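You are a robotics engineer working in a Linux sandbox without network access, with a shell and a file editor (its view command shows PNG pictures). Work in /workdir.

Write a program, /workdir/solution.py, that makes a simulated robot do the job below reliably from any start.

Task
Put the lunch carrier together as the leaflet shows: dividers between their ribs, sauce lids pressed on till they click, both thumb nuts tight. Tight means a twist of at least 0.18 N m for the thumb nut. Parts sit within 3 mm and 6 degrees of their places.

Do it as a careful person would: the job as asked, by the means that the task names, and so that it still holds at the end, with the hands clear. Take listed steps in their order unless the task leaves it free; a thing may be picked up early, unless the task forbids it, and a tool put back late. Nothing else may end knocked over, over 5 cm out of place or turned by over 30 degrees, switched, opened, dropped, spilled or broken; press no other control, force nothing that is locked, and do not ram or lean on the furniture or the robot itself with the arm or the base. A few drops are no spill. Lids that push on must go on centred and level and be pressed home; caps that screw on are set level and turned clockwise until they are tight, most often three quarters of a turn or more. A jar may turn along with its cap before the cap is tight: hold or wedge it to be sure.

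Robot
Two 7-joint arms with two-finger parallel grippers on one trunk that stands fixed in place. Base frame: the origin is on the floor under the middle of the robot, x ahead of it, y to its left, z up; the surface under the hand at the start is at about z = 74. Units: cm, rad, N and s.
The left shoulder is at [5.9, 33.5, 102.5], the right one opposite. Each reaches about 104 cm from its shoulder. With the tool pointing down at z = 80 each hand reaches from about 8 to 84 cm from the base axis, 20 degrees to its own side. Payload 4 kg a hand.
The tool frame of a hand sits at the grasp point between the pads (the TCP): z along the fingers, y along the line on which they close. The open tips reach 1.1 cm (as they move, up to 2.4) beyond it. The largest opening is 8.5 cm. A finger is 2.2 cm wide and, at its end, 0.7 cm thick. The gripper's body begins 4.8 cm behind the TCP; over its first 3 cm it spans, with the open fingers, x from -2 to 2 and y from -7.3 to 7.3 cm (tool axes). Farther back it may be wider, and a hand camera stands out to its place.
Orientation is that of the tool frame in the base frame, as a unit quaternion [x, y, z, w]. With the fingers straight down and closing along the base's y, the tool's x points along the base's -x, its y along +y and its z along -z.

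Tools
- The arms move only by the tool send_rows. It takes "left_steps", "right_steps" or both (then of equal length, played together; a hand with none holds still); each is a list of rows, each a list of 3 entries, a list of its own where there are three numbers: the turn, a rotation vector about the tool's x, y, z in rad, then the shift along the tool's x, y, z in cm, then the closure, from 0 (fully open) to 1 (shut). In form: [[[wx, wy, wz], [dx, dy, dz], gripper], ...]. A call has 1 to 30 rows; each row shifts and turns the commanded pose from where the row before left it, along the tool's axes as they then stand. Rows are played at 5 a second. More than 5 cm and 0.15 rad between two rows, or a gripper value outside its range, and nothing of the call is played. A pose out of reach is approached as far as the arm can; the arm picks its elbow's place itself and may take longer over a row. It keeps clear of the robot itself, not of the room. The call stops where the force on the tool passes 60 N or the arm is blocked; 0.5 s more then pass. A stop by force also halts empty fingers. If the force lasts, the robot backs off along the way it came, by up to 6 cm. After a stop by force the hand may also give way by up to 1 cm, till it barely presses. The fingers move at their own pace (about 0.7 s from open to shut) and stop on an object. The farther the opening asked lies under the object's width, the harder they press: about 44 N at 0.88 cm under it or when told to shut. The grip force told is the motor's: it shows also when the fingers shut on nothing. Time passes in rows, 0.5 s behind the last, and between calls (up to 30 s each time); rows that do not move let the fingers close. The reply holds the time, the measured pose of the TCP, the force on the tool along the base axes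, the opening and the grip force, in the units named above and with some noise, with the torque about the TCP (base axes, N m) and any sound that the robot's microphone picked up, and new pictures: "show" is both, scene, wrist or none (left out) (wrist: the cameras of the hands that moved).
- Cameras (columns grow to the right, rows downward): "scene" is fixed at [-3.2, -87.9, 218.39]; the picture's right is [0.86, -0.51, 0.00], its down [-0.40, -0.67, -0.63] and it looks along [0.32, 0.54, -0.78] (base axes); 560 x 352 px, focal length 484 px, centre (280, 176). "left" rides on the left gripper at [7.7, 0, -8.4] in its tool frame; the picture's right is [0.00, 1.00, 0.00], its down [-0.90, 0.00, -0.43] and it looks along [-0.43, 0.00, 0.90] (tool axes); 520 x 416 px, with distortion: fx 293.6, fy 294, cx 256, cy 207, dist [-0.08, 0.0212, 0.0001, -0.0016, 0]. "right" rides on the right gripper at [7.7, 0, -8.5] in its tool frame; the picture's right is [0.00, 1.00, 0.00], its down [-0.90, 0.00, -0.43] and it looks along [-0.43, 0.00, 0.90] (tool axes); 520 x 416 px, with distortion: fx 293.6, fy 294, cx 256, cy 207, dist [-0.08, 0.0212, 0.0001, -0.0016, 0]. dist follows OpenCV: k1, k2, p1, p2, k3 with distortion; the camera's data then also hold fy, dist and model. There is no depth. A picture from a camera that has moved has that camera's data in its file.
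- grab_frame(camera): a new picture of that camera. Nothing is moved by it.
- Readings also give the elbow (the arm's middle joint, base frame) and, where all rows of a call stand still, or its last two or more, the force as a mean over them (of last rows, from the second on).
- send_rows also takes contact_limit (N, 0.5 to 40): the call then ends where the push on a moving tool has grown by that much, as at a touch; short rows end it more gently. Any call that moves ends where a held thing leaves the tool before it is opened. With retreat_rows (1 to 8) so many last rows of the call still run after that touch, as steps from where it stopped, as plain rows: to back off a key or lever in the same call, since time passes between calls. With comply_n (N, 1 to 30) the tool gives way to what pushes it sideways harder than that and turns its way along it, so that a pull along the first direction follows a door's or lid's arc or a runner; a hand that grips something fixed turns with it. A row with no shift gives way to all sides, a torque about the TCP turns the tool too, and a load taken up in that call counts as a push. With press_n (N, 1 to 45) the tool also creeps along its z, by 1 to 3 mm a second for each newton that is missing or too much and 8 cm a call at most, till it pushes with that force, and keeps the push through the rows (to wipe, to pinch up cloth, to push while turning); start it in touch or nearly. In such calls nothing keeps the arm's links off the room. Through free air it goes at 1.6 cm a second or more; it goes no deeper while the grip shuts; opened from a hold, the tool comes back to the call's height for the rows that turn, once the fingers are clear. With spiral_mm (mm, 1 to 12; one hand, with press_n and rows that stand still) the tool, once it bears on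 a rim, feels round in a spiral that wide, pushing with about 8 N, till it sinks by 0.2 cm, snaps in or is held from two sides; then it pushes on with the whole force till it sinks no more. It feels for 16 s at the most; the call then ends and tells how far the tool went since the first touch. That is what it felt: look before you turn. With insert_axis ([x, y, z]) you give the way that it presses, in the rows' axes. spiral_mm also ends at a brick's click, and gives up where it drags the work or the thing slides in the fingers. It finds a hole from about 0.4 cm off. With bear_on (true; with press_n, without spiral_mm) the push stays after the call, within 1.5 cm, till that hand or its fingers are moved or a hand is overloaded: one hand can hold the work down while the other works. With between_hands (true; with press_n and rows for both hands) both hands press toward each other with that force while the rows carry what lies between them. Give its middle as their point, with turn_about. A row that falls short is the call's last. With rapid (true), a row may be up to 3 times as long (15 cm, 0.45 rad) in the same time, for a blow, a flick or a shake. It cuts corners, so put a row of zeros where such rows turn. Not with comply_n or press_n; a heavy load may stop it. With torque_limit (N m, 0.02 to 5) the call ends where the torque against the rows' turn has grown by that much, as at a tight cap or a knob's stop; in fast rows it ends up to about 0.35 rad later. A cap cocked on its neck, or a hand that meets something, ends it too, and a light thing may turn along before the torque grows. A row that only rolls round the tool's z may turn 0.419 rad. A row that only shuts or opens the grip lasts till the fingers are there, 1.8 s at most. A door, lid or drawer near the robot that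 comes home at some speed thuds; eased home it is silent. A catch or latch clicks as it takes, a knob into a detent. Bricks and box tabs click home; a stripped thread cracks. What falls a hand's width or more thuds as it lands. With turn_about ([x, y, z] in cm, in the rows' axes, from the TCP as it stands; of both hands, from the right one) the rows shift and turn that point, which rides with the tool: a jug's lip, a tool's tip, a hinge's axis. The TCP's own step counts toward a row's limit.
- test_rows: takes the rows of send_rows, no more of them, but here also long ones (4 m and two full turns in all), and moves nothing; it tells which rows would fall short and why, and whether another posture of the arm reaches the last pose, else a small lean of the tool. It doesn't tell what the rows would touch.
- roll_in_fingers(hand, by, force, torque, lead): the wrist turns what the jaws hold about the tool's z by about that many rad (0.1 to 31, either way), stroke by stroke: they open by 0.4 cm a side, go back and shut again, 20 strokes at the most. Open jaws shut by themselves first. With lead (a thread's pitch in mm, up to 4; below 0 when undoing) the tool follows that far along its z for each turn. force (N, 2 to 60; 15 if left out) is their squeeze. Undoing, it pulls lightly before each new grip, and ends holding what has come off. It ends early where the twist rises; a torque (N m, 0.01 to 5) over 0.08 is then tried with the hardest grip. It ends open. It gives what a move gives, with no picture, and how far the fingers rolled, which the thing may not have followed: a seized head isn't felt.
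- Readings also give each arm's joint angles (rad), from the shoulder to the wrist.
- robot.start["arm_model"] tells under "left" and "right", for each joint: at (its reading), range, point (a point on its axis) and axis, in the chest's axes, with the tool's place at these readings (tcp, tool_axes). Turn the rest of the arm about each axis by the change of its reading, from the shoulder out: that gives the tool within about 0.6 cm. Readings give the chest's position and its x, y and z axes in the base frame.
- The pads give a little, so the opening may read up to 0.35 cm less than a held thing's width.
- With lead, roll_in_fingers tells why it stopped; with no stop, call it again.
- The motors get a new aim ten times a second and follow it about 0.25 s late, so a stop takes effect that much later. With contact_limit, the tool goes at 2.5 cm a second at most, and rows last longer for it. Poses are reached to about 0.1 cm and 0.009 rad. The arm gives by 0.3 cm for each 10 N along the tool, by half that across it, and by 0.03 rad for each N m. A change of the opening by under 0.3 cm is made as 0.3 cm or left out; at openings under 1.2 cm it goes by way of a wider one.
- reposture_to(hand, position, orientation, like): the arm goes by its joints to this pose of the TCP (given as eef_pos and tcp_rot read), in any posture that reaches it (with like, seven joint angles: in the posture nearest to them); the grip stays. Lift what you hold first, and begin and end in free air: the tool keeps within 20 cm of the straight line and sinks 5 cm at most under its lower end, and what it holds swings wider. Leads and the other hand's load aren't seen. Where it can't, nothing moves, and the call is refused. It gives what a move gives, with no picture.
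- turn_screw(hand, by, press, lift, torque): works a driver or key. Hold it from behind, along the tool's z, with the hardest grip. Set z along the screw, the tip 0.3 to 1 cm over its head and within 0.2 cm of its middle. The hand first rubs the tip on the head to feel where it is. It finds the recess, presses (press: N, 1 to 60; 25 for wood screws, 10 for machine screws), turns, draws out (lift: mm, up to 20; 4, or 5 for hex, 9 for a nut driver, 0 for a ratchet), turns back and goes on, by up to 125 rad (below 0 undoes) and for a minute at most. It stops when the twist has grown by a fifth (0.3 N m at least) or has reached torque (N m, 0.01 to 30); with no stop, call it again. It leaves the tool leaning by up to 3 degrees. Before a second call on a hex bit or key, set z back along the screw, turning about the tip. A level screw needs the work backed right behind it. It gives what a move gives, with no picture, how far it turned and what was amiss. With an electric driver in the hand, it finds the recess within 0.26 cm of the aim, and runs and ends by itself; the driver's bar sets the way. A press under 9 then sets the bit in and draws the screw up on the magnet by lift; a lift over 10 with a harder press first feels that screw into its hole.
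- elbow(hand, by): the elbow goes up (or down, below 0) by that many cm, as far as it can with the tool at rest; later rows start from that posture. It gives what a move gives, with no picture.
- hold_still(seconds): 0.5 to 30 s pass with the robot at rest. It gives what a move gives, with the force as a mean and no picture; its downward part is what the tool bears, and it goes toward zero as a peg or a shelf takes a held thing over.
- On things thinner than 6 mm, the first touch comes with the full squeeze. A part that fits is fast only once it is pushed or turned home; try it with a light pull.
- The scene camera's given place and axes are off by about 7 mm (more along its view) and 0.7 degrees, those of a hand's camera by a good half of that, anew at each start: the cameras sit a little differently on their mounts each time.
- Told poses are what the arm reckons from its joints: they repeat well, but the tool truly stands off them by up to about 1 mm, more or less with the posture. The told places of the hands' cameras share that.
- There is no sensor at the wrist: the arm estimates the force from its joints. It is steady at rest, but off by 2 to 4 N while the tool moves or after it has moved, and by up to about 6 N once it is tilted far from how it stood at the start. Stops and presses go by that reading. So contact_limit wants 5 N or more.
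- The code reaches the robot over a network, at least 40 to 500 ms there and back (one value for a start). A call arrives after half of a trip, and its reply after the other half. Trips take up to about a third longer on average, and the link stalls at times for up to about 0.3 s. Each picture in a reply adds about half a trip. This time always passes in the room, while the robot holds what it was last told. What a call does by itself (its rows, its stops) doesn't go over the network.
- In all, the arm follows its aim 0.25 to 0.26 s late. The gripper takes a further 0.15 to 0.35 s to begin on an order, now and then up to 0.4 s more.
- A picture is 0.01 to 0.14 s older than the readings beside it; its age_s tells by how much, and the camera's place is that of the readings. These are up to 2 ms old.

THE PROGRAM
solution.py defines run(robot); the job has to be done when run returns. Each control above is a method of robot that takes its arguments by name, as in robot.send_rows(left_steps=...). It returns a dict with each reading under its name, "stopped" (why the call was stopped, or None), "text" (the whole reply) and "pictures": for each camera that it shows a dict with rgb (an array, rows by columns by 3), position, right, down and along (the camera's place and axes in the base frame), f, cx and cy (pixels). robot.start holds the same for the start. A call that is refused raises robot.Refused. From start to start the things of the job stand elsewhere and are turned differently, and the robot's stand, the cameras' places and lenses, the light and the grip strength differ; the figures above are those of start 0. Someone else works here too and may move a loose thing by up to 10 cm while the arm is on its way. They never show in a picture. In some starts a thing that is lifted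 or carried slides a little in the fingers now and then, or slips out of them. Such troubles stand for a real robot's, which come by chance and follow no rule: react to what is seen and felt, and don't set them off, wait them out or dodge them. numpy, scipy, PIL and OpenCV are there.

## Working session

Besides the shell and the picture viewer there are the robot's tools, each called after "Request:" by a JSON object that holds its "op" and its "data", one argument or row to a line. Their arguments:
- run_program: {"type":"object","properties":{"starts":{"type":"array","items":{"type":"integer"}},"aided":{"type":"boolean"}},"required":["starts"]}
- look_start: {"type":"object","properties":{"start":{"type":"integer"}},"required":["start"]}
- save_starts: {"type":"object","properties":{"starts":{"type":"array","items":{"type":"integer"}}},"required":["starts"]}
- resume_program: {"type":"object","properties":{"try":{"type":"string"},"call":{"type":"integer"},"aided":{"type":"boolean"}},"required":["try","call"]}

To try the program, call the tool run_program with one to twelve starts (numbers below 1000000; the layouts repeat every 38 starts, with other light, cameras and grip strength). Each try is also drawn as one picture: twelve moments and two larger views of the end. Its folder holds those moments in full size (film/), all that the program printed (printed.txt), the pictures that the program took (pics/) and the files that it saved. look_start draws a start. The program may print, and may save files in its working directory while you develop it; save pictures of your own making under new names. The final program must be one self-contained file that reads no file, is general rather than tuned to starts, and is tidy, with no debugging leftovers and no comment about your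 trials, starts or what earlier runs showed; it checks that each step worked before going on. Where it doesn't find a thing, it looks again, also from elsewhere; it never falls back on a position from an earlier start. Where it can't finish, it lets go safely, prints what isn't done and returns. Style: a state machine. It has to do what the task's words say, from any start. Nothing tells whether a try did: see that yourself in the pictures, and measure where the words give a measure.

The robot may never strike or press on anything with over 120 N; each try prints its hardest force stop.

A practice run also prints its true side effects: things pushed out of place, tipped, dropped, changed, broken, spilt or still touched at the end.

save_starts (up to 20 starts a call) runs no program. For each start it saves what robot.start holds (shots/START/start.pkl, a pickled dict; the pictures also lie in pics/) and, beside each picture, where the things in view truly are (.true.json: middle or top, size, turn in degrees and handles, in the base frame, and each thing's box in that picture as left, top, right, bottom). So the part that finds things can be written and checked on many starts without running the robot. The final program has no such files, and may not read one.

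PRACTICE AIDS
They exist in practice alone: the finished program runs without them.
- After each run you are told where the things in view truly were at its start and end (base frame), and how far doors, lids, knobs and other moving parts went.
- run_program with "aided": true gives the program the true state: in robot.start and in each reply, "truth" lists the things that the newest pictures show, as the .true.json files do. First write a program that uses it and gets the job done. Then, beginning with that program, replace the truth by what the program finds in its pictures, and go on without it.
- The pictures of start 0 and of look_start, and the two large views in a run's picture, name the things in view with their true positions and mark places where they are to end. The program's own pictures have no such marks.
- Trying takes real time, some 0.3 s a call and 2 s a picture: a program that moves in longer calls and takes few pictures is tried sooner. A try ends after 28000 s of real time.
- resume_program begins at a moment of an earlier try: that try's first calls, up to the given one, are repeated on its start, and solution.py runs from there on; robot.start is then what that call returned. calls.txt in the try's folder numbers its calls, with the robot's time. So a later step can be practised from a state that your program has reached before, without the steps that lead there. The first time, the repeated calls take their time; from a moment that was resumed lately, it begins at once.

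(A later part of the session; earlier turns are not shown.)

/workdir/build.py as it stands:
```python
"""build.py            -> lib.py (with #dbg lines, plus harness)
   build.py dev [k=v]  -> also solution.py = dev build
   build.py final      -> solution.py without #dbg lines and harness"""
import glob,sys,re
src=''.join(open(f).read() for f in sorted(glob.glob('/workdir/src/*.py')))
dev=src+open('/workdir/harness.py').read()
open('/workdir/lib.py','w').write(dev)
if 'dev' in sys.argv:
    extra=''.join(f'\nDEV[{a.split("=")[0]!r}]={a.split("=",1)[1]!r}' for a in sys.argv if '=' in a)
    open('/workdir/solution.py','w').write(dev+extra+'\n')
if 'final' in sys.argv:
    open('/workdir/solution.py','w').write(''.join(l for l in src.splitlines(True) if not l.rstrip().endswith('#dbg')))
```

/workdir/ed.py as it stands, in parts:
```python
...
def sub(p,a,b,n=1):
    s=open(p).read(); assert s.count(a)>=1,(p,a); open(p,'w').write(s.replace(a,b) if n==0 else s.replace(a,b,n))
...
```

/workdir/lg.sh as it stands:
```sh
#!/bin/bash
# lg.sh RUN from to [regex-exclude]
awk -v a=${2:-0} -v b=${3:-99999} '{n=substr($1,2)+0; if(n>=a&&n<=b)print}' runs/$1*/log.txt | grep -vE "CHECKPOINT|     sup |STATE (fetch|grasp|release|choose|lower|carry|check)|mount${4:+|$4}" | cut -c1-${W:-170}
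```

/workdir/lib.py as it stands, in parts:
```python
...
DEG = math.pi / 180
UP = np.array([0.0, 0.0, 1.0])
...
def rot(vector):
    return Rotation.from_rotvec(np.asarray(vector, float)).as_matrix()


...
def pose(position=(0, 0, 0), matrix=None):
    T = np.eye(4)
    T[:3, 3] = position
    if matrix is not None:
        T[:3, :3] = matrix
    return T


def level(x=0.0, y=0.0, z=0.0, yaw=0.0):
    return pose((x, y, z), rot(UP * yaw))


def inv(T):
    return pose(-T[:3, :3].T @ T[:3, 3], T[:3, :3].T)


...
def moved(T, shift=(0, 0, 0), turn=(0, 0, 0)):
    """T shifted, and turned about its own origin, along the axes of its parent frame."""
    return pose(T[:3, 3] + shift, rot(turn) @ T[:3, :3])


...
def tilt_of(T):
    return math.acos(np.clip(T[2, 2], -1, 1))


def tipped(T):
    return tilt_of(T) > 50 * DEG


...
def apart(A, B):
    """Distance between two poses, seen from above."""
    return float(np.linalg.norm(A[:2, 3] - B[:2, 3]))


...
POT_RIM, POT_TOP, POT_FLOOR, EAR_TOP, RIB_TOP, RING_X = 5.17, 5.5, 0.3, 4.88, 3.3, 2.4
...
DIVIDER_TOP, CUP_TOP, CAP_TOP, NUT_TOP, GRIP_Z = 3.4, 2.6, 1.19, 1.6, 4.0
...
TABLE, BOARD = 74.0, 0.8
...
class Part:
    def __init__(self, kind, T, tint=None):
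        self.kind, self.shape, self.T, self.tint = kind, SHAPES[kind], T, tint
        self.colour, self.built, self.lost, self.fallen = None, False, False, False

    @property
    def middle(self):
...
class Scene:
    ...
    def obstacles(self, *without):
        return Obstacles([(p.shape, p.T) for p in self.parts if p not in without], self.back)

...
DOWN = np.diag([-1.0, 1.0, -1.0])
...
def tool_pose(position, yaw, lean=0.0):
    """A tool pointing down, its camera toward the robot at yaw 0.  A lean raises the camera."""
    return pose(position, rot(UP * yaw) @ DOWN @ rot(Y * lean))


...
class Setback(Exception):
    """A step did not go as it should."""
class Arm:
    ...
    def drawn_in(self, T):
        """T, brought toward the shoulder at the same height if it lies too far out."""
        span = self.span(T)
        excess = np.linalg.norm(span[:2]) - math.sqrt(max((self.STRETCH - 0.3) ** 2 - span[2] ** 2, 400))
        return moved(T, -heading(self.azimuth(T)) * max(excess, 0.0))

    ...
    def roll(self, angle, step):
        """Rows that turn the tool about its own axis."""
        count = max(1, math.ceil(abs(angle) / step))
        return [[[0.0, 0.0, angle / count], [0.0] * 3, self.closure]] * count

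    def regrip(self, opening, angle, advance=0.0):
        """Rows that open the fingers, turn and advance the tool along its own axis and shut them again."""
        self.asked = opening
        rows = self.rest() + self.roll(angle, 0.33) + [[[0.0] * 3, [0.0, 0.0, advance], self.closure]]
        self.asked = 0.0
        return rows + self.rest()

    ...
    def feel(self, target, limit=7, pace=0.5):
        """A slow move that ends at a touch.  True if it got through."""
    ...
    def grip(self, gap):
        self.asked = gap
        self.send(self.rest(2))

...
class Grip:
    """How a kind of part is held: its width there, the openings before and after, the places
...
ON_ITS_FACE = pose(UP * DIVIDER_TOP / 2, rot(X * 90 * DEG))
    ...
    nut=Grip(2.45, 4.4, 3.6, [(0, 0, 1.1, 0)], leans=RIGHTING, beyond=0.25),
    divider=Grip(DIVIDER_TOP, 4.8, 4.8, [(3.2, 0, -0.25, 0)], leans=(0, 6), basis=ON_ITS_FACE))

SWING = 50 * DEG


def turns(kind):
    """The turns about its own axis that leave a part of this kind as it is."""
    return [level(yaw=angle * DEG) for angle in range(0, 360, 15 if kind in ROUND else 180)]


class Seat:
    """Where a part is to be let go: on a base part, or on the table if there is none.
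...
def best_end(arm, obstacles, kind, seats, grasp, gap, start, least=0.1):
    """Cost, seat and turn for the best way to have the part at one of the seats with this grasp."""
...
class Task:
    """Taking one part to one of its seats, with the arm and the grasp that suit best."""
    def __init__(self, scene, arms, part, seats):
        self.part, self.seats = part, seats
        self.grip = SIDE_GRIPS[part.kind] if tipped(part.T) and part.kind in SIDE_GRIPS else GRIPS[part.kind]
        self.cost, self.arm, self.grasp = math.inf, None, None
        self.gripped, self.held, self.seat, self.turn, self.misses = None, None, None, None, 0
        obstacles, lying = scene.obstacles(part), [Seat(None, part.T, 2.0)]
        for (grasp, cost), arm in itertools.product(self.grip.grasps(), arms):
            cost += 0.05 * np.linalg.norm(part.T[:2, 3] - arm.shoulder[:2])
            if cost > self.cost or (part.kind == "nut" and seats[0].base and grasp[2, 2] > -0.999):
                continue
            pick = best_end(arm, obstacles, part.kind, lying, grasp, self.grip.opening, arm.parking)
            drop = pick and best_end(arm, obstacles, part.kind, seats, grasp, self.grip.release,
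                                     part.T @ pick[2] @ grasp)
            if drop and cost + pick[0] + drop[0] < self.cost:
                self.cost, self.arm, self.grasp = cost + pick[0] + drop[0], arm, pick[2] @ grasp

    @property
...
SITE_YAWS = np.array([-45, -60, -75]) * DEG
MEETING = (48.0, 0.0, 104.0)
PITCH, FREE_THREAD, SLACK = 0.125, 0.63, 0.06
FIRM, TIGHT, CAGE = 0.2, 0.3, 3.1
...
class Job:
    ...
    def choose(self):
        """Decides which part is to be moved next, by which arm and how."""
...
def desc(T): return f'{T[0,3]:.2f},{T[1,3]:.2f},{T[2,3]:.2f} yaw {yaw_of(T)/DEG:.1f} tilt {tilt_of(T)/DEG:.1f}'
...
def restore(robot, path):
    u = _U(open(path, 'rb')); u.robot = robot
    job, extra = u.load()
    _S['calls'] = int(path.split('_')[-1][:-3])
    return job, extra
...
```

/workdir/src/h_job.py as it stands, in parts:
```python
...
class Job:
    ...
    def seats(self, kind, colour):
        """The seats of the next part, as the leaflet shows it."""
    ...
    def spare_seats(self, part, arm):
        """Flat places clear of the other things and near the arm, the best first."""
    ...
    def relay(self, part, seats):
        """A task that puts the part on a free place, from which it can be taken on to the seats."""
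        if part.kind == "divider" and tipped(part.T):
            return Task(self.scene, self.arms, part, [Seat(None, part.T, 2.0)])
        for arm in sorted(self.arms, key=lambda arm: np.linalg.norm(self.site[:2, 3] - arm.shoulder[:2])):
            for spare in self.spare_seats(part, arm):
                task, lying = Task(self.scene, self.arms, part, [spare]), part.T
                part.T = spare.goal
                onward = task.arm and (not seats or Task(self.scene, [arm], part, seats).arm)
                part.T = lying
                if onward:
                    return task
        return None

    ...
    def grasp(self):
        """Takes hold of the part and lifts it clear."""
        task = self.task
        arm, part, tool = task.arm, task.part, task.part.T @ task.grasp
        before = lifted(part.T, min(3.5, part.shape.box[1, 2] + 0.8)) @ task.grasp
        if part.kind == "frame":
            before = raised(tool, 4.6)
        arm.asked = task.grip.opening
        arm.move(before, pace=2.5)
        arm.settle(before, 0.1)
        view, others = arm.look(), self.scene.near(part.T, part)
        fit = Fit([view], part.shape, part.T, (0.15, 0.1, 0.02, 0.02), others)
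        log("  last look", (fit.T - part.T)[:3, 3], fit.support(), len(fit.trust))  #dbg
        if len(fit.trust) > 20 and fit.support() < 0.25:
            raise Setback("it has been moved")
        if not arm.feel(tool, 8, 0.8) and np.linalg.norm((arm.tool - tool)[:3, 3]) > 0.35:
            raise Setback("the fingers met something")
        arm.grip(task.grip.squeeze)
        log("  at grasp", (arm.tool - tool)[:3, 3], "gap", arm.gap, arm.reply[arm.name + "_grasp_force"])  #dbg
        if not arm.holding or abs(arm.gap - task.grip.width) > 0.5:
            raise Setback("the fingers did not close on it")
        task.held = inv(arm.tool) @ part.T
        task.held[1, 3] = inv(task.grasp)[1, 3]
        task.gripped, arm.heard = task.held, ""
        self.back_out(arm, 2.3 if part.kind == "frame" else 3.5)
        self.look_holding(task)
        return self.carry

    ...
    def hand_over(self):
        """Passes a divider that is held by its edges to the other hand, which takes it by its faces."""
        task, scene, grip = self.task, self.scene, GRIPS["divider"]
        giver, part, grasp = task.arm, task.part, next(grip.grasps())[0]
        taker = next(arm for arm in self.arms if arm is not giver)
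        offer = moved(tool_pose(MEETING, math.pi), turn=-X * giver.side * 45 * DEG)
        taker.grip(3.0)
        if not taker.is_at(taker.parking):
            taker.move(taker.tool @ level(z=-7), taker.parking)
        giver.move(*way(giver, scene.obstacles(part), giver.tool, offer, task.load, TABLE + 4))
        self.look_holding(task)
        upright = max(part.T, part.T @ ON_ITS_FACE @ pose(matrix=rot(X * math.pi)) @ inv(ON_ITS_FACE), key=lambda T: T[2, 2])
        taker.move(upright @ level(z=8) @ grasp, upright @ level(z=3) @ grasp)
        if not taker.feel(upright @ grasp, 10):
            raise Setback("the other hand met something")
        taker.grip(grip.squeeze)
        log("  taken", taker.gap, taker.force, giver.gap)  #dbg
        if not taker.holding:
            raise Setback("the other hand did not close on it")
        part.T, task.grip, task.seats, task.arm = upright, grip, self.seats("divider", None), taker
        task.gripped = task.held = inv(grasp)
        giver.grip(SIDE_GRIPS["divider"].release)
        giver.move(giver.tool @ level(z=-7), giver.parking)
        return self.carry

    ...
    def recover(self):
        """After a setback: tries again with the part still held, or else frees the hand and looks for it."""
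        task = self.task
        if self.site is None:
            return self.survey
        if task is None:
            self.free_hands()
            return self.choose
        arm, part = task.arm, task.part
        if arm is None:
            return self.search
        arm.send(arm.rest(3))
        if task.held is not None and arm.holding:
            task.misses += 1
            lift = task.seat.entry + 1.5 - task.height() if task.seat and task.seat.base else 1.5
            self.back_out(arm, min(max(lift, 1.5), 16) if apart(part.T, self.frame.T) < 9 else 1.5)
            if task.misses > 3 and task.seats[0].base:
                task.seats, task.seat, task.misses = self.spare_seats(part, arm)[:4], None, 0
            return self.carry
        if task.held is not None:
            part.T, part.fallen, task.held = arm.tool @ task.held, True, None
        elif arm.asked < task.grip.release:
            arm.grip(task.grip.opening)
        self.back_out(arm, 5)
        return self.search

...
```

```bash
cd /workdir; grep -E "^\[(70|71|72|73|74|75)\]" runs/027_start114*/moves.txt | cut -c1-600; for s in 119 120 121 117; do echo "=== $s"; W=150 ./lg.sh 027_start$s 0 9999 "CHECKPOINT|mount|KEY|sup |site|^(left|right|chest)" | head -40; done
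```

```text
[70] send_rows right 1 {'show': 'wrist'} [73.05, 1.69, 79.78] F [-1.0, -1.5, -2.3] T [0.47, 0.04, -0.11] gap 6.11 41.8  | 
[71] send_rows right 30 {} [73.03, 0.12, 93.94] F [-0.9, -1.3, -0.6] T [0.17, -0.1, 0.01] gap 6.11 42.8  | 
[72] send_rows right 15 {} [73.02, 0.12, 93.83] F [-0.8, 1.3, -0.1] T [0.03, 0.09, 0.16] gap 6.11 42.7  | 
[73] send_rows right 3 {} [73.01, 0.14, 93.85] F [-0.7, 1.4, -0.2] T [0.03, 0.08, 0.17] gap 6.11 42.1  | 
[74] send_rows right 1 {} [72.91, 0.23, 94.44] F [-0.8, 0.1, -1.7] T [0.16, 0.07, 0.09] gap 6.11 42.7  | 
[75] send_rows right 1 {} [72.89, 0.11, 94.8] F [-0.2, -1.0, -1.3] T [0.27, 0.27, 0.03] gap 6.11 42.3  | 
=== 119
[30]     candidates frame ['0.51 65.40,10.08,73.90 yaw 99.9 tilt 0.2', '0.24 75.76,-24.99,75.02 yaw 103.6 tilt 0.8', '0.16 70.79,43.64,74.18 yaw 134.2
[30]     candidates pot ['0.50 51.91,52.05,74.69 yaw 94.2 tilt 0.6', '0.50 70.73,30.23,74.55 yaw 133.8 tilt 0.7', '0.43 71.12,45.18,74.55 yaw 133.7 ti
[30]     candidates lid ['0.53 75.57,-24.93,74.26 yaw 0.0 tilt 2.3', '0.33 59.88,-11.37,74.45 yaw -0.0 tilt 1.2', '0.32 73.56,-11.69,74.41 yaw 3.0 til
[30]     candidates frame ['0.64 65.42,10.10,74.05 yaw 99.3 tilt 0.1', '0.19 75.65,-25.02,75.14 yaw 104.2 tilt 0.7', '0.16 70.84,43.65,74.18 yaw 134.0
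[30]     candidates pot ['0.78 70.73,30.26,74.82 yaw 134.0 tilt 0.2', '0.76 51.80,52.12,74.75 yaw 94.4 tilt 0.7', '0.75 70.99,44.97,74.78 yaw 134.0 ti
[30]     candidates lid ['0.80 75.35,-24.88,74.75 yaw -0.0 tilt 0.5', '0.73 73.83,-11.11,74.80 yaw -0.0 tilt 0.7', '0.72 60.04,-10.70,74.80 yaw -0.0 t
[30]     candidates bar ['0.67 49.96,-11.87,74.67 yaw 88.3 tilt 0.4', '0.18 63.87,-26.02,72.76 yaw 88.5 tilt 9.8', '0.17 58.02,-25.07,76.16 yaw 86.0 t
[30]     candidates divider ['0.77 62.86,-25.30,74.75 yaw 88.2 tilt 0.8', '0.75 57.40,-25.15,74.75 yaw 88.4 tilt 0.4']
[30]     candidates cup ['0.74 57.95,33.97,74.76 yaw -3.0 tilt 1.0', '0.66 50.87,9.19,74.07 yaw 0.0 tilt 2.0', '0.37 49.78,33.97,73.92 yaw 2.0 tilt 23
[30]     candidates cap ['0.67 50.31,26.89,74.80 yaw -0.1 tilt 5.0', '0.66 50.34,34.05,74.73 yaw -3.5 tilt 11.6', '0.15 44.55,-25.50,73.79 yaw 3.0 til
[30]     candidates nut ['0.89 49.15,-28.90,74.72 yaw 3.0 tilt 1.0', '0.87 50.37,-24.43,74.71 yaw -3.0 tilt 1.2', '0.52 49.56,-18.63,73.00 yaw -0.0 ti
[30] TIP right 53.00,-29.00,75.24 yaw 0.0 tilt 90.0 0.42,1.57,2.56 yaw -105.0 tilt 48.0
[40]   last look [-0.03  0.08  0.03] 0.45 42
[42]   at grasp [ 0.04  0.02 -0.05] gap 2.4 40.6
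[44]   held nut [ 0.05  0.02 -0.01] [ 0.18 -1.   -0.2 ] 2.4
[49] STATE search nut
[55]   at seat? 48.92,-27.99,75.76 yaw 6.0 tilt 2.1 0.11
[55]     candidates nut ['0.57 49.29,-9.99,75.38 yaw -3.0 tilt 1.5', '0.52 53.00,-30.14,74.88 yaw -0.0 tilt 2.8', '0.31 49.94,-15.90,74.16 yaw 0.0 til
[55]     candidates nut ['0.57 48.41,-15.76,73.91 yaw 16.6 tilt 77.2', '0.53 53.05,-30.74,76.57 yaw 2.5 tilt 133.5', '0.52 53.05,-29.25,75.14 yaw -0.4
[55]   located nut 53.00,-30.14,74.88 yaw -0.0 tilt 2.8 0.52
[55] ==  nut right 3.54 0.00,0.00,2.84 yaw -15.0 tilt 0.0 to 49.15,-28.90,74.72 yaw 3.0 tilt 1.0
[60]     candidates nut ['0.33 52.94,-30.28,73.85 yaw -3.0 tilt 1.9']
[60] SETBACK it is not where it was
[60] STATE recover nut
[62] STATE search nut
[68]   at seat? 48.97,-28.08,75.91 yaw -0.0 tilt 0.9 0.1
[68]     candidates nut ['0.51 53.02,-30.18,74.90 yaw -0.0 tilt 2.8', '0.31 49.95,-15.63,74.14 yaw 0.0 tilt 4.3']
[68]     candidates nut ['0.53 53.13,-30.32,74.92 yaw -2.4 tilt 12.1', '0.43 50.17,-15.36,74.54 yaw 11.9 tilt 64.9', '0.38 48.30,-15.27,75.46 yaw 154.
[68]   located nut 53.13,-30.32,74.92 yaw -2.4 tilt 12.1 0.53
[68] END real 259.77 cpu 23.13
=== 120
[30]     candidates frame ['0.57 64.65,19.75,73.94 yaw 93.5 tilt 0.2', '0.17 69.56,53.74,74.42 yaw 135.3 tilt 3.2', '0.16 69.87,38.57,74.32 yaw 136.6 
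[30]     candidates pot ['0.66 48.68,62.98,74.90 yaw 111.7 tilt 7.9', '0.63 70.19,40.38,74.84 yaw 136.4 tilt 0.7', '0.58 69.89,55.02,74.90 yaw 136.2 t
[30]     candidates lid ['0.51 58.87,-0.50,74.86 yaw 3.0 tilt 0.7', '0.50 72.68,-0.61,74.77 yaw 3.0 tilt 0.2', '0.48 72.61,-15.11,74.99 yaw -0.0 tilt 
[30]     candidates frame ['0.64 64.65,19.79,73.93 yaw 93.5 tilt 0.2', '0.17 69.55,53.81,74.15 yaw 135.9 tilt 2.9', '0.16 69.96,38.61,74.26 yaw 136.6 
[30]     candidates pot ['0.73 70.23,40.33,74.74 yaw 136.4 tilt 0.2', '0.70 48.59,63.11,74.72 yaw 111.7 tilt 7.5', '0.68 69.88,55.07,74.75 yaw 136.4 t
[30]     candidates lid ['0.73 72.66,-14.96,74.69 yaw 3.0 tilt 0.7', '0.69 72.62,-0.48,74.75 yaw 3.0 tilt 0.5', '0.67 58.83,-0.49,74.76 yaw 3.0 tilt 0
[30]     candidates bar ['0.56 48.82,-1.96,74.63 yaw 90.3 tilt 1.1', '0.19 68.96,33.61,73.63 yaw 0.1 tilt 5.8', '0.17 71.62,-22.50,73.51 yaw 0.3 tilt 
[30]     candidates divider ['0.64 62.16,-14.97,74.69 yaw 90.0 tilt 0.2', '0.63 56.63,-14.97,74.74 yaw 90.0 tilt 0.7']
[30]     candidates cup ['0.71 57.32,43.61,74.70 yaw -3.0 tilt 2.5', '0.71 51.04,16.16,74.06 yaw -3.0 tilt 1.5', '0.38 49.34,36.07,74.04 yaw -0.9 tilt
[30]     candidates cap ['0.65 49.92,36.11,74.70 yaw -3.2 tilt 8.7', '0.65 49.77,43.38,74.67 yaw 3.1 tilt 5.5']
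[30]     candidates nut ['0.86 49.59,-14.49,74.70 yaw 0.0 tilt 2.6', '0.84 48.82,-21.91,74.63 yaw -3.0 tilt 5.6', '0.32 48.86,4.62,74.29 yaw -3.0 tilt
[30] TIP right 49.00,-22.00,75.24 yaw 100.0 tilt 90.0 -0.00,-1.81,2.32 yaw -90.0 tilt 56.0
[37]   last look [ 0.02 -0.01  0.02] 0.55 42
[39]   at grasp [ 0.01 -0.    0.01] gap 2.48 42.0
[41]   held nut [0.   0.03 0.01] [0.03 0.04 0.05] 2.48
[46] STATE search nut
[52]   at seat? 49.71,-22.08,74.61 yaw -6.4 tilt 10.9 0.3
[52]   rel [ 0.96 -0.07  0.07] tilt 5.74 yaw 0.0
[52] ==  nut right 3.05 0.00,0.00,2.84 yaw -30.0 tilt 0.0 to 48.82,-21.91,74.63 yaw -3.0 tilt 5.6
[55]     candidates nut ['0.36 50.12,-21.94,74.60 yaw 3.1 tilt 6.1', '0.27 40.62,-20.26,74.15 yaw -3.0 tilt 0.3']
[55] SETBACK it is not where it was
[55] STATE recover nut
[57] STATE search nut
[63]   at seat? 49.86,-22.00,74.73 yaw -6.2 tilt 8.6 0.38
[63]   rel [ 1.07 -0.01  0.2 ] tilt 3.12 yaw 0.0
[63] END real 260.36 cpu 19.66
=== 121
[30]     candidates frame ['0.55 71.30,16.32,73.87 yaw 7.7 tilt 0.1', '0.23 75.61,48.22,73.74 yaw 136.4 tilt 2.2', '0.16 75.67,32.99,74.04 yaw 135.7 t
[30]     candidates pot ['0.57 55.96,52.27,74.50 yaw 77.2 tilt 1.3', '0.55 75.88,34.70,74.74 yaw 135.6 tilt 0.4', '0.54 75.81,49.46,74.56 yaw 135.5 ti
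[30]     candidates lid ['0.77 79.84,-22.47,74.94 yaw -3.0 tilt 0.1', '0.65 80.28,-8.03,74.94 yaw 3.0 tilt 0.4', '0.60 66.54,-7.62,74.88 yaw 0.0 tilt 
[30]     candidates frame ['0.64 71.37,16.30,73.93 yaw 7.8 tilt 0.1', '0.24 75.44,48.10,74.21 yaw 136.2 tilt 3.3', '0.15 75.72,33.01,74.07 yaw 135.8 t
[30]     candidates pot ['0.69 75.86,34.75,74.80 yaw 135.9 tilt 0.3', '0.66 56.01,52.16,74.73 yaw 77.5 tilt 0.9', '0.66 75.64,49.44,74.77 yaw 136.0 ti
[30]     candidates lid ['0.80 79.91,-22.47,74.84 yaw -3.0 tilt 0.4', '0.69 80.35,-7.97,74.81 yaw 3.0 tilt 0.7', '0.68 66.54,-7.56,74.78 yaw -0.0 tilt
[30]     candidates bar ['0.70 56.51,-8.77,74.78 yaw 88.5 tilt 1.1', '0.33 88.34,-3.76,74.45 yaw 87.6 tilt 2.4', '0.21 48.27,-37.77,74.05 yaw 89.7 til
[30]     candidates divider ['0.79 69.44,-22.17,74.84 yaw 88.4 tilt 0.5', '0.71 63.93,-22.00,74.84 yaw 88.3 tilt 0.2']
[30]     candidates cup ['0.65 63.02,38.04,74.69 yaw -3.0 tilt 0.9', '0.53 57.87,12.26,73.91 yaw -3.0 tilt 0.6', '0.30 55.49,30.55,74.40 yaw -4.0 tilt
[30]     candidates cap ['0.66 55.42,37.89,74.79 yaw 2.9 tilt 8.1', '0.63 55.56,30.67,74.78 yaw -0.3 tilt 8.5', '0.21 48.84,-43.87,72.91 yaw 0.0 tilt 
[30]     candidates nut ['0.89 56.75,-27.13,74.80 yaw -0.0 tilt 1.8', '0.86 56.91,-21.29,74.82 yaw 3.0 tilt 1.6', '0.01 56.35,57.36,73.40 yaw -3.0 til
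[30] TIP left 80.00,7.00,79.31 yaw -90.0 tilt 90.0 -4.72,2.76,4.95 yaw 40.0 tilt 48.0
[36]   last look [0.   0.01 0.02] 0.49 165
[38]   at grasp [-0.    0.03  0.06] gap 0.78 27.6
[40] Traceback (most recent call last):
  File "solution.py", line 2149, in run
    g = dict(globals()); exec(open('/workdir/exp/' + DEV['script'] + '.py').read(), g); g['main'](robot)
                                                                                        ~~~~~~~~~^^^^^^^
  File "<string>", line 40, in main
  File "solution.py", line 1777, in grasp
    self.look_holding(task)
    ~~~~~~~~~~~~~~~~~^^^^^^
  File "solution.py", line 1574, in look_holding
    raise Setback("it has moved in the fingers")
<run_path>.Setback: it has moved in the fingers

[40] END real 175.67 cpu 20.24
=== 117
[30]     candidates frame ['0.56 66.88,10.79,73.93 yaw 88.1 tilt 0.3', '0.16 79.43,43.05,74.24 yaw 28.9 tilt 0.7', '0.13 58.68,42.77,73.91 yaw 135.2 t
[30]     candidates pot ['0.59 59.31,44.11,74.75 yaw 134.9 tilt 0.7', '0.58 80.35,26.70,74.64 yaw 170.8 tilt 0.4', '0.56 79.73,44.51,74.65 yaw 29.2 ti
[30]     candidates lid ['0.64 77.02,-26.69,74.97 yaw -0.0 tilt 0.3', '0.58 64.82,-10.90,74.90 yaw -3.0 tilt 0.4', '0.57 78.51,-12.33,74.93 yaw 3.0 ti
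[30]     candidates frame ['0.68 66.91,10.78,73.98 yaw 88.0 tilt 0.2', '0.15 79.53,43.16,74.02 yaw 29.2 tilt 0.8', '0.13 58.69,42.75,73.98 yaw 134.9 t
[30]     candidates pot ['0.68 59.29,44.12,74.75 yaw 135.0 tilt 0.6', '0.63 79.70,44.53,74.68 yaw 29.3 tilt 0.8', '0.63 80.35,26.69,74.73 yaw 170.9 ti
[30]     candidates lid ['0.80 77.10,-26.69,74.78 yaw -3.0 tilt 0.5', '0.75 78.54,-12.26,74.81 yaw -3.0 tilt 0.6', '0.71 64.80,-10.86,74.79 yaw 3.0 ti
[30]     candidates bar ['0.68 54.71,-11.33,74.77 yaw 84.4 tilt 0.5', '0.16 48.17,-31.79,73.87 yaw 90.5 tilt 1.7', '0.15 47.86,62.09,73.39 yaw 89.8 ti
[30]     candidates divider ['0.76 66.69,-25.66,74.71 yaw 84.2 tilt 0.8', '0.70 61.13,-25.09,74.74 yaw 84.2 tilt 0.9']
[30]     candidates cup ['0.69 63.14,32.91,74.70 yaw 3.0 tilt 1.4', '0.59 56.85,15.67,73.99 yaw -0.0 tilt 0.5', '0.29 55.42,25.31,74.17 yaw 1.7 tilt 1
[30]     candidates cap ['0.61 55.54,32.88,74.78 yaw -3.4 tilt 9.5', '0.58 55.56,25.71,74.77 yaw -3.2 tilt 6.7']
[30]     candidates nut ['0.90 53.64,-29.68,74.74 yaw -0.0 tilt 1.3', '0.86 54.23,-23.91,74.74 yaw 3.0 tilt 1.4', '0.41 91.64,17.57,74.58 yaw 0.2 tilt
[30] TIP left 71.00,35.00,75.97 yaw 45.0 tilt 90.0 -0.40,-1.48,2.22 yaw -105.0 tilt 65.0
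[33]   gone orange cap 55.54,32.88,74.78 yaw -3.4 tilt 9.5
[33]     candidates cap ['0.69 55.65,33.13,74.73 yaw -3.0 tilt 2.0', '0.65 57.49,16.12,74.61 yaw 0.0 tilt 5.0', '0.54 66.06,36.77,73.74 yaw -3.0 tilt 
[33]   located orange cap 55.65,33.13,74.73 yaw -3.0 tilt 2.0 0.69
[37]   last look [ 0.04 -0.02  0.07] 0.48 76
[39]   at grasp [-0.03 -0.04 -0.03] gap 3.97 21.5
[41]   held orange cup [ 0.05 -0.01 -0.03] [0.08 1.32 0.19] 3.97
[47] STATE search orange cup
[53]     candidates cup []
[53]     candidates cup ['0.47 74.14,33.99,76.86 yaw 53.8 tilt 97.0', '0.42 72.36,35.69,76.45 yaw 37.4 tilt 79.7']
[53]   located orange cup 74.14,33.99,76.86 yaw 53.8 tilt 97.0 0.47
[53] SETBACK there is no way to take it to its place
[53] STATE recover orange cup
[53] STATE search orange cup
[59]     candidates cup []
[59]     candidates cup ['0.61 72.20,35.93,76.70 yaw 45.9 tilt 90.2']
[59]   located orange cup 72.20,35.93,76.70 yaw 45.9 tilt 90.2 0.61
[59] SETBACK there is no way to take it to its place
[59] STATE recover orange cup
[59] STATE search orange cup
[65]     candidates cup []
[65]     candidates cup ['0.43 74.14,34.02,76.79 yaw 52.1 tilt 95.7', '0.37 72.38,35.70,76.42 yaw 37.1 tilt 79.7']
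[65]   located orange cup 74.14,34.02,76.79 yaw 52.1 tilt 95.7 0.43
[65] SETBACK there is no way to take it to its place
[65] STATE recover orange cup
[65] STATE search orange cup
[71]     candidates cup []
[71]     candidates cup ['0.65 72.20,35.95,76.70 yaw 45.6 tilt 90.1']
[71]   located orange cup 72.20,35.95,76.70 yaw 45.6 tilt 90.1 0.65
```

```bash
cd /workdir; cat ed.py; python - <<'EOF'
from ed import *
sub(G, '''    divider=Grip(DIVIDER_TOP, 4.8, 4.8, [(3.2, 0, -0.25, 0)], leans=(0, 6), basis=ON_ITS_FACE))''',
 '''    divider=Grip(DIVIDER_TOP, 4.4, 4.8, [(x, 0, -0.25, 0) for x in (3.2, 4.2, 2.4)], leans=(0, 6, 14), basis=ON_ITS_FACE))''')
sub(G, '''            drop = pick and best_end(arm, obstacles, part.kind, seats, grasp, self.grip.release,
                                     part.T @ pick[2] @ grasp)
            if drop and cost + pick[0] + drop[0] < self.cost:
                self.cost, self.arm, self.grasp = cost + pick[0] + drop[0], arm, pick[2] @ grasp
''','''            if pick:
                tool = part.T @ pick[2] @ grasp
                drop = best_end(arm, obstacles, part.kind, seats, grasp, self.grip.release, tool)
                cost += pick[0] + sum(8 / (1 + np.linalg.norm(tool - T)) for T in part.blocked)
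                if drop and cost + drop[0] < self.cost:
                    self.cost, self.arm, self.grasp = cost + drop[0], arm, pick[2] @ grasp
''')
sub(E, '''        self.colour, self.built, self.lost, self.fallen = None, False, False, False
''','''        self.colour, self.built, self.lost, self.fallen = None, False, False, False
        self.blocked = []  # poses of the tool at which the fingers could not get round it
''')
sub(H, '''        if not arm.feel(tool, 8, 0.8) and np.linalg.norm((arm.tool - tool)[:3, 3]) > 0.35:
            raise Setback("the fingers met something")
        arm.grip(task.grip.squeeze)''','''        if not arm.feel(tool, 8, 0.8) and np.linalg.norm((arm.tool - tool)[:3, 3]) > 0.35:
            part.blocked.append(tool)
            raise Setback("the fingers met something")
        arm.grip(task.grip.squeeze)''')
sub(H, '''        if part.kind == "divider" and tipped(part.T):
            return Task(self.scene, self.arms, part, [Seat(None, part.T, 2.0)])
''','''        if part.kind == "divider" and tipped(part.T):
            ends = []
            for part.T in (part.T, part.T @ flip(UP)):
                ends.append((Task(self.scene, self.arms, part, [Seat(None, part.T, 2.0)]), part.T))
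            task, part.T = min(ends, key=lambda end: end[0].cost)
            return task
''')
sub(H, '''part.T @ ON_ITS_FACE @ pose(matrix=rot(X * math.pi)) @ inv(ON_ITS_FACE), key''','''part.T @ flip(X), key''')
sub(G, '''SWING = 50 * DEG

''','''SWING = 50 * DEG


def flip(axis):
    """Half a turn of a divider about its length (X) or in its own plane (UP), which leaves it as it is."""
    return ON_ITS_FACE @ pose(matrix=rot(axis * math.pi)) @ inv(ON_ITS_FACE)

''')
sub(H, '''            if task.misses > 3 and task.seats[0].base:
                task.seats, task.seat, task.misses = self.spare_seats(part, arm)[:4], None, 0
''','''            if part is not self.frame and task.misses > (3 if task.seats[0].base else 1):
                spares = [seat for seat in self.spare_seats(part, arm) if apart(seat.goal, task.seats[0].goal) > 6]
                task.seats, task.seat, task.misses = spares or task.seats, None, 0
''')
EOF
grep -n "task.seats\[0\]\|task.seats\[:1\]" src/h_job.py | cut -c1-160
```

```text
B,C,D,E,F,G,H=['/workdir/src/'+n+'.py' for n in 'b_shapes c_edges d_fit e_find f_arm g_plan h_job'.split()]
def sub(p,a,b,n=1):
    s=open(p).read(); assert s.count(a)>=1,(p,a); open(p,'w').write(s.replace(a,b) if n==0 else s.replace(a,b,n))
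def between(p,a,b,new):
    s=open(p).read(); i=s.index(a); j=s.index(b,i+1) if b else len(s); open(p,'w').write(s[:i]+new+s[j:])
186:        for seat in self.task.seats[:1]:
260:        log("== ", task.part, task.arm.name, task.cost, desc(task.grasp @ pose(matrix=DOWN)), "to", desc(task.seats[0].goal))  #dbg
513:            part.T = task.seats[0].goal
519:        top = apply(self.task.seats[0].goal, UP * (part.shape.box[1, 2] + tip_reach(0)))
534:        part.T = self.task.seats[0].goal
540:        arm, part, seat = task.arm, task.part, task.seats[0]
578:            if part is not self.frame and task.misses > (3 if task.seats[0].base else 1):
579:                spares = [seat for seat in self.spare_seats(part, arm) if apart(seat.goal, task.seats[0].goal) > 6]
```

```bash
cd /workdir; python - <<'EOF'
from ed import *
sub(H, '''            ends = []
            for part.T in (part.T, part.T @ flip(UP)):
                ends.append((Task(self.scene, self.arms, part, [Seat(None, part.T, 2.0)]), part.T))
            task, part.T = min(ends, key=lambda end: end[0].cost)
''','''            ends = []
            for T in (part.T, part.T @ flip(UP)):
                part.T = T
                ends.append((Task(self.scene, self.arms, part, [Seat(None, T, 2.0)]), T))
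            task, part.T = min(ends, key=lambda end: end[0].cost)
''')
EOF
for f in src/*.py; do awk -v f=$f 'length>120 && !/#dbg$/ {print f":"NR": "$0}' $f; done; cat t36.py | head -40
```

```text
src/b_shapes.py:23:         scalars = [np.full(len(point), v) for v in (float(beside), bright, border or bright > 0, self.groups.index(name))]
src/e_find.py:64:         return [moved(poses[choice[i, j]], (self.low[0] + i * self.CELL, self.low[1] + j * self.CELL, 0)) for i, j in tops]
src/e_find.py:272:             top = max((p for p in self.parts if p.built and p.kind in ("pot", "lid")), key=lambda p: p.T[2, 3], default=None)
src/g_plan.py:49:     divider=Grip(DIVIDER_TOP, 4.4, 4.8, [(x, 0, -0.25, 0) for x in (3.2, 4.2, 2.4)], leans=(0, 6, 14), basis=ON_ITS_FACE))
src/h_job.py:54:             leaning = [level(z=RIB_TOP - 0.2) @ pose(matrix=rot(X * roll * DEG)) @ level(z=-1.4) for roll in (-4.5, 4.5)]
src/h_job.py:55:             return [Seat(pot, level(z=POT_FLOOR), RIB_TOP - POT_FLOOR), *(Seat(pot, T, 1.6, 3.0, True) for T in leaning)]
src/h_job.py:174:             return part is self.frame and np.linalg.norm(offset) < 1.5 and turned < 10 * DEG and tilt_of(error) < 1.5 * DEG
src/h_job.py:219:                 for x, y, yaw, lean in ((60, 35, 35, -3), (62, 29, 105, 3), (61, 31, 200, 12), (64, 24, 280, 3), (60, 9, 300, 0)):
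src/h_job.py:220:                     tool = arm.drawn_in(tool_pose((x + forward, 10 + (y + outward) * arm.side, 101), arm.side * yaw * DEG, lean * DEG))
src/h_job.py:257:         self.task = task = min(filter(None, tasks), key=lambda task: task.cost, default=Task(scene, [], parts[0], seats))
src/h_job.py:340:         end = best_end(arm, scene.obstacles(part), part.kind, task.seats, inv(task.held), task.grip.release, arm.tool, -0.1)
src/h_job.py:429:             rows += arm.regrip(task.grip.release, -2 * SWING, PITCH * SWING / math.pi) + arm.roll(SWING * min(stroke, 2), 0.25)
# offline plan-through from the first choose checkpoint
import sys,glob,time
from lib import *
import lib
class R: start=None
for d in sys.argv[1:]:
    d=sorted(glob.glob(f'runs/{d}*'),key=len)[0]
    c=[int(l[1:l.index(']')]) for l in open(d+'/log.txt') if 'STATE choose' in l][0]
    job,_=restore(R(),f'{d}/ck_{c}.pk'); old=job.site; t0=time.time(); job.site=job.choose_site(); t1=time.time()-t0
    out=[]
    if __import__('os').environ.get('FULL') or np.abs(old-job.site).max()>.1:
      try:
        for arm in job.arms: arm.tool=arm.parking
        while len(job.done)<15 and len(out)<24:
            job.choose(); t=job.task
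            e=best_end(t.arm,job.scene.obstacles(t.part),t.part.kind,t.seats,t.grasp,t.grip.release,t.arm.parking)
            t.part.T=t.seats[0].goal; 
            out.append(f"{t.part.kind[:3]}{t.arm.name[0].upper()}{t.cost:.0f}"+('' if t.seats[0].base or t.part.kind=='frame' else '*'))
            if t.seats[0].base or t.part.kind=='frame': job.accept(t.part,t.seats[0])
        for job.rounds in (0,1):
            (helper,held),(arm,nut)=job.roles(); sc=job.scene
            turning=over_nut(arm,sc.obstacles(nut),nut)
            sweep = [moved(turning, UP * z, UP * share * SWING) for z in (0, 3, 6) for share in (-1, -0.5, 0, 0.5, 1)]
            b=brace(helper,sc.obstacles(held),Obstacles([], sc.back).with_hand([arm.tool, *sweep], 3.4),held); out.append('ok')
      except Setback as s: out.append(f'FAIL {s}')
    print(d[5:],desc(old)[:-9],'->',desc(job.site)[:-9],'%.1fs'%t1,*out,flush=True)
```

```bash
cd /workdir; export OMP_NUM_THREADS=1; python - <<'EOF'
from ed import *
sub(B, '''        scalars = [np.full(len(point), v) for v in (float(beside), bright, border or bright > 0, self.groups.index(name))]
''','''        scalars = [np.full(len(point), v)
                   for v in (float(beside), bright, border or bright > 0, self.groups.index(name))]
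''')
sub(E, '''        return [moved(poses[choice[i, j]], (self.low[0] + i * self.CELL, self.low[1] + j * self.CELL, 0)) for i, j in tops]
''','''        return [moved(poses[choice[tuple(cell)]], (*(self.low[:2] + cell * self.CELL), 0)) for cell in tops]
''')
sub(E, '''            top = max((p for p in self.parts if p.built and p.kind in ("pot", "lid")), key=lambda p: p.T[2, 3], default=None)
''','''            tiers = [p for p in self.parts if p.built and p.kind in ("pot", "lid")]
            top = max(tiers, key=lambda p: p.T[2, 3], default=None)
''')
sub(G, '''    divider=Grip(DIVIDER_TOP, 4.4, 4.8, [(x, 0, -0.25, 0) for x in (3.2, 4.2, 2.4)], leans=(0, 6, 14), basis=ON_ITS_FACE))''',
'''    divider=Grip(DIVIDER_TOP, 4.4, 4.8, [(x, 0, -0.25, 0) for x in (3.2, 4.2, 2.4)], leans=(0, 6, 14),
                 basis=ON_ITS_FACE))''')
sub(H, '''            leaning = [level(z=RIB_TOP - 0.2) @ pose(matrix=rot(X * roll * DEG)) @ level(z=-1.4) for roll in (-4.5, 4.5)]
            return [Seat(pot, level(z=POT_FLOOR), RIB_TOP - POT_FLOOR), *(Seat(pot, T, 1.6, 3.0, True) for T in leaning)]
''','''            # Deep between the rods, the camera's strut passes a rod only if the divider leans a little.
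            leaning = [pose(UP * (RIB_TOP - 0.2), rot(X * roll * DEG)) @ level(z=-1.4) for roll in (-4.5, 4.5)]
            return [Seat(pot, level(z=POT_FLOOR), RIB_TOP - POT_FLOOR),
                    *(Seat(pot, T, 1.6, cost=3.0, loose=True) for T in leaning)]
''')
sub(H, '''            return part is self.frame and np.linalg.norm(offset) < 1.5 and turned < 10 * DEG and tilt_of(error) < 1.5 * DEG
''','''            flat = tilt_of(error) < 1.5 * DEG
            return part is self.frame and flat and np.linalg.norm(offset) < 1.5 and turned < 10 * DEG
''')
sub(H, '''                for x, y, yaw, lean in ((60, 35, 35, -3), (62, 29, 105, 3), (61, 31, 200, 12), (64, 24, 280, 3), (60, 9, 300, 0)):
                    tool = arm.drawn_in(tool_pose((x + forward, 10 + (y + outward) * arm.side, 101), arm.side * yaw * DEG, lean * DEG))
''','''                for x, y, yaw, lean in OUTLOOKS:
                    place = (x + forward, 10 + (y + outward) * arm.side, TABLE + 27)
                    tool = arm.drawn_in(tool_pose(place, arm.side * yaw * DEG, lean * DEG))
''')
sub(H, '''MEETING = (48.0, 0.0, 104.0)
''','''OUTLOOKS = [(60, 35, 35, -3), (62, 29, 105, 3), (61, 31, 200, 12), (64, 24, 280, 3), (60, 9, 300, 0)]
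MEETING = (48.0, 0.0, 104.0)
''')
sub(H, '''        self.task = task = min(filter(None, tasks), key=lambda task: task.cost, default=Task(scene, [], parts[0], seats))
''','''        tasks = [task for task in tasks if task] or [Task(scene, [], parts[0], seats)]
        self.task = task = min(tasks, key=lambda task: task.cost)
''')
sub(H, '''        end = best_end(arm, scene.obstacles(part), part.kind, task.seats, inv(task.held), task.grip.release, arm.tool, -0.1)
''','''        end = best_end(arm, scene.obstacles(part), part.kind, task.seats, inv(task.held), task.grip.release,
                       arm.tool, least=-0.1)
''')
sub(H, '''            rows += arm.regrip(task.grip.release, -2 * SWING, PITCH * SWING / math.pi) + arm.roll(SWING * min(stroke, 2), 0.25)
''','''            rows += arm.regrip(task.grip.release, -2 * SWING, PITCH * SWING / math.pi)
            rows += arm.roll(SWING * min(stroke, 2), 0.25)
''')
EOF
python build.py; cat > t37.py <<'EOF'
import sys,glob,time
from lib import *
class R: start=None
for d,c in (('027_start123',125),('027_start125',122),('027_start122',140)):
    d=glob.glob(f'runs/{d}*')[0]
    job,_=restore(R(),f'{d}/ck_{c}.pk')
    for p in job.scene.parts: p.blocked=[]
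    for k in range(4):
        try:
            t0=time.time(); job.choose(); t=job.task; tool=t.part.T@t.grasp
            print(d,t.arm.name,round(t.cost,1),desc(tool@pose(matrix=DOWN)),round(time.time()-t0,1)); t.part.blocked.append(tool)
        except Setback as s: print(d,s,[(str(p),desc(p.T)) for p in job.scene.parts if apart(p.T,job.task.part.T)<14]); break
EOF
python t37.py; python -m pyflakes lib.py 2>/dev/null | head
```

```text
runs/027_start123 right 6.5 65.87,-29.29,77.06 yaw -172.7 tilt 1.7 0.1
runs/027_start123 right 14.0 65.63,-29.32,77.04 yaw -172.5 tilt 6.2 0.2
runs/027_start123 right 19.7 66.12,-29.25,77.04 yaw -172.9 tilt 6.3 0.2
runs/027_start123 right 24.2 65.31,-29.36,76.99 yaw -172.3 tilt 14.0 0.2
runs/027_start125 right 4.1 54.12,-27.60,77.08 yaw -89.8 tilt 0.5 0.2
runs/027_start125 right 5.2 54.09,-20.20,77.01 yaw 90.2 tilt 0.5 0.3
runs/027_start125 right 9.4 54.09,-19.20,77.00 yaw 90.2 tilt 0.5 0.6
runs/027_start125 right 11.7 54.12,-26.60,77.07 yaw -89.8 tilt 0.5 0.5
runs/027_start122 right 4.4 54.22,-27.80,77.06 yaw -76.2 tilt 1.3 0.3
runs/027_start122 right 5.5 52.46,-20.61,76.99 yaw 103.8 tilt 1.3 0.4
runs/027_start122 right 9.9 52.22,-19.64,76.98 yaw 103.8 tilt 1.3 0.4
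runs/027_start122 right 13.5 52.65,-21.39,76.99 yaw 103.8 tilt 1.3 0.5
```

```bash
cd /workdir; python build.py dev; rm -rf src_028; cp -r src src_028
```

```text
(no output)
```

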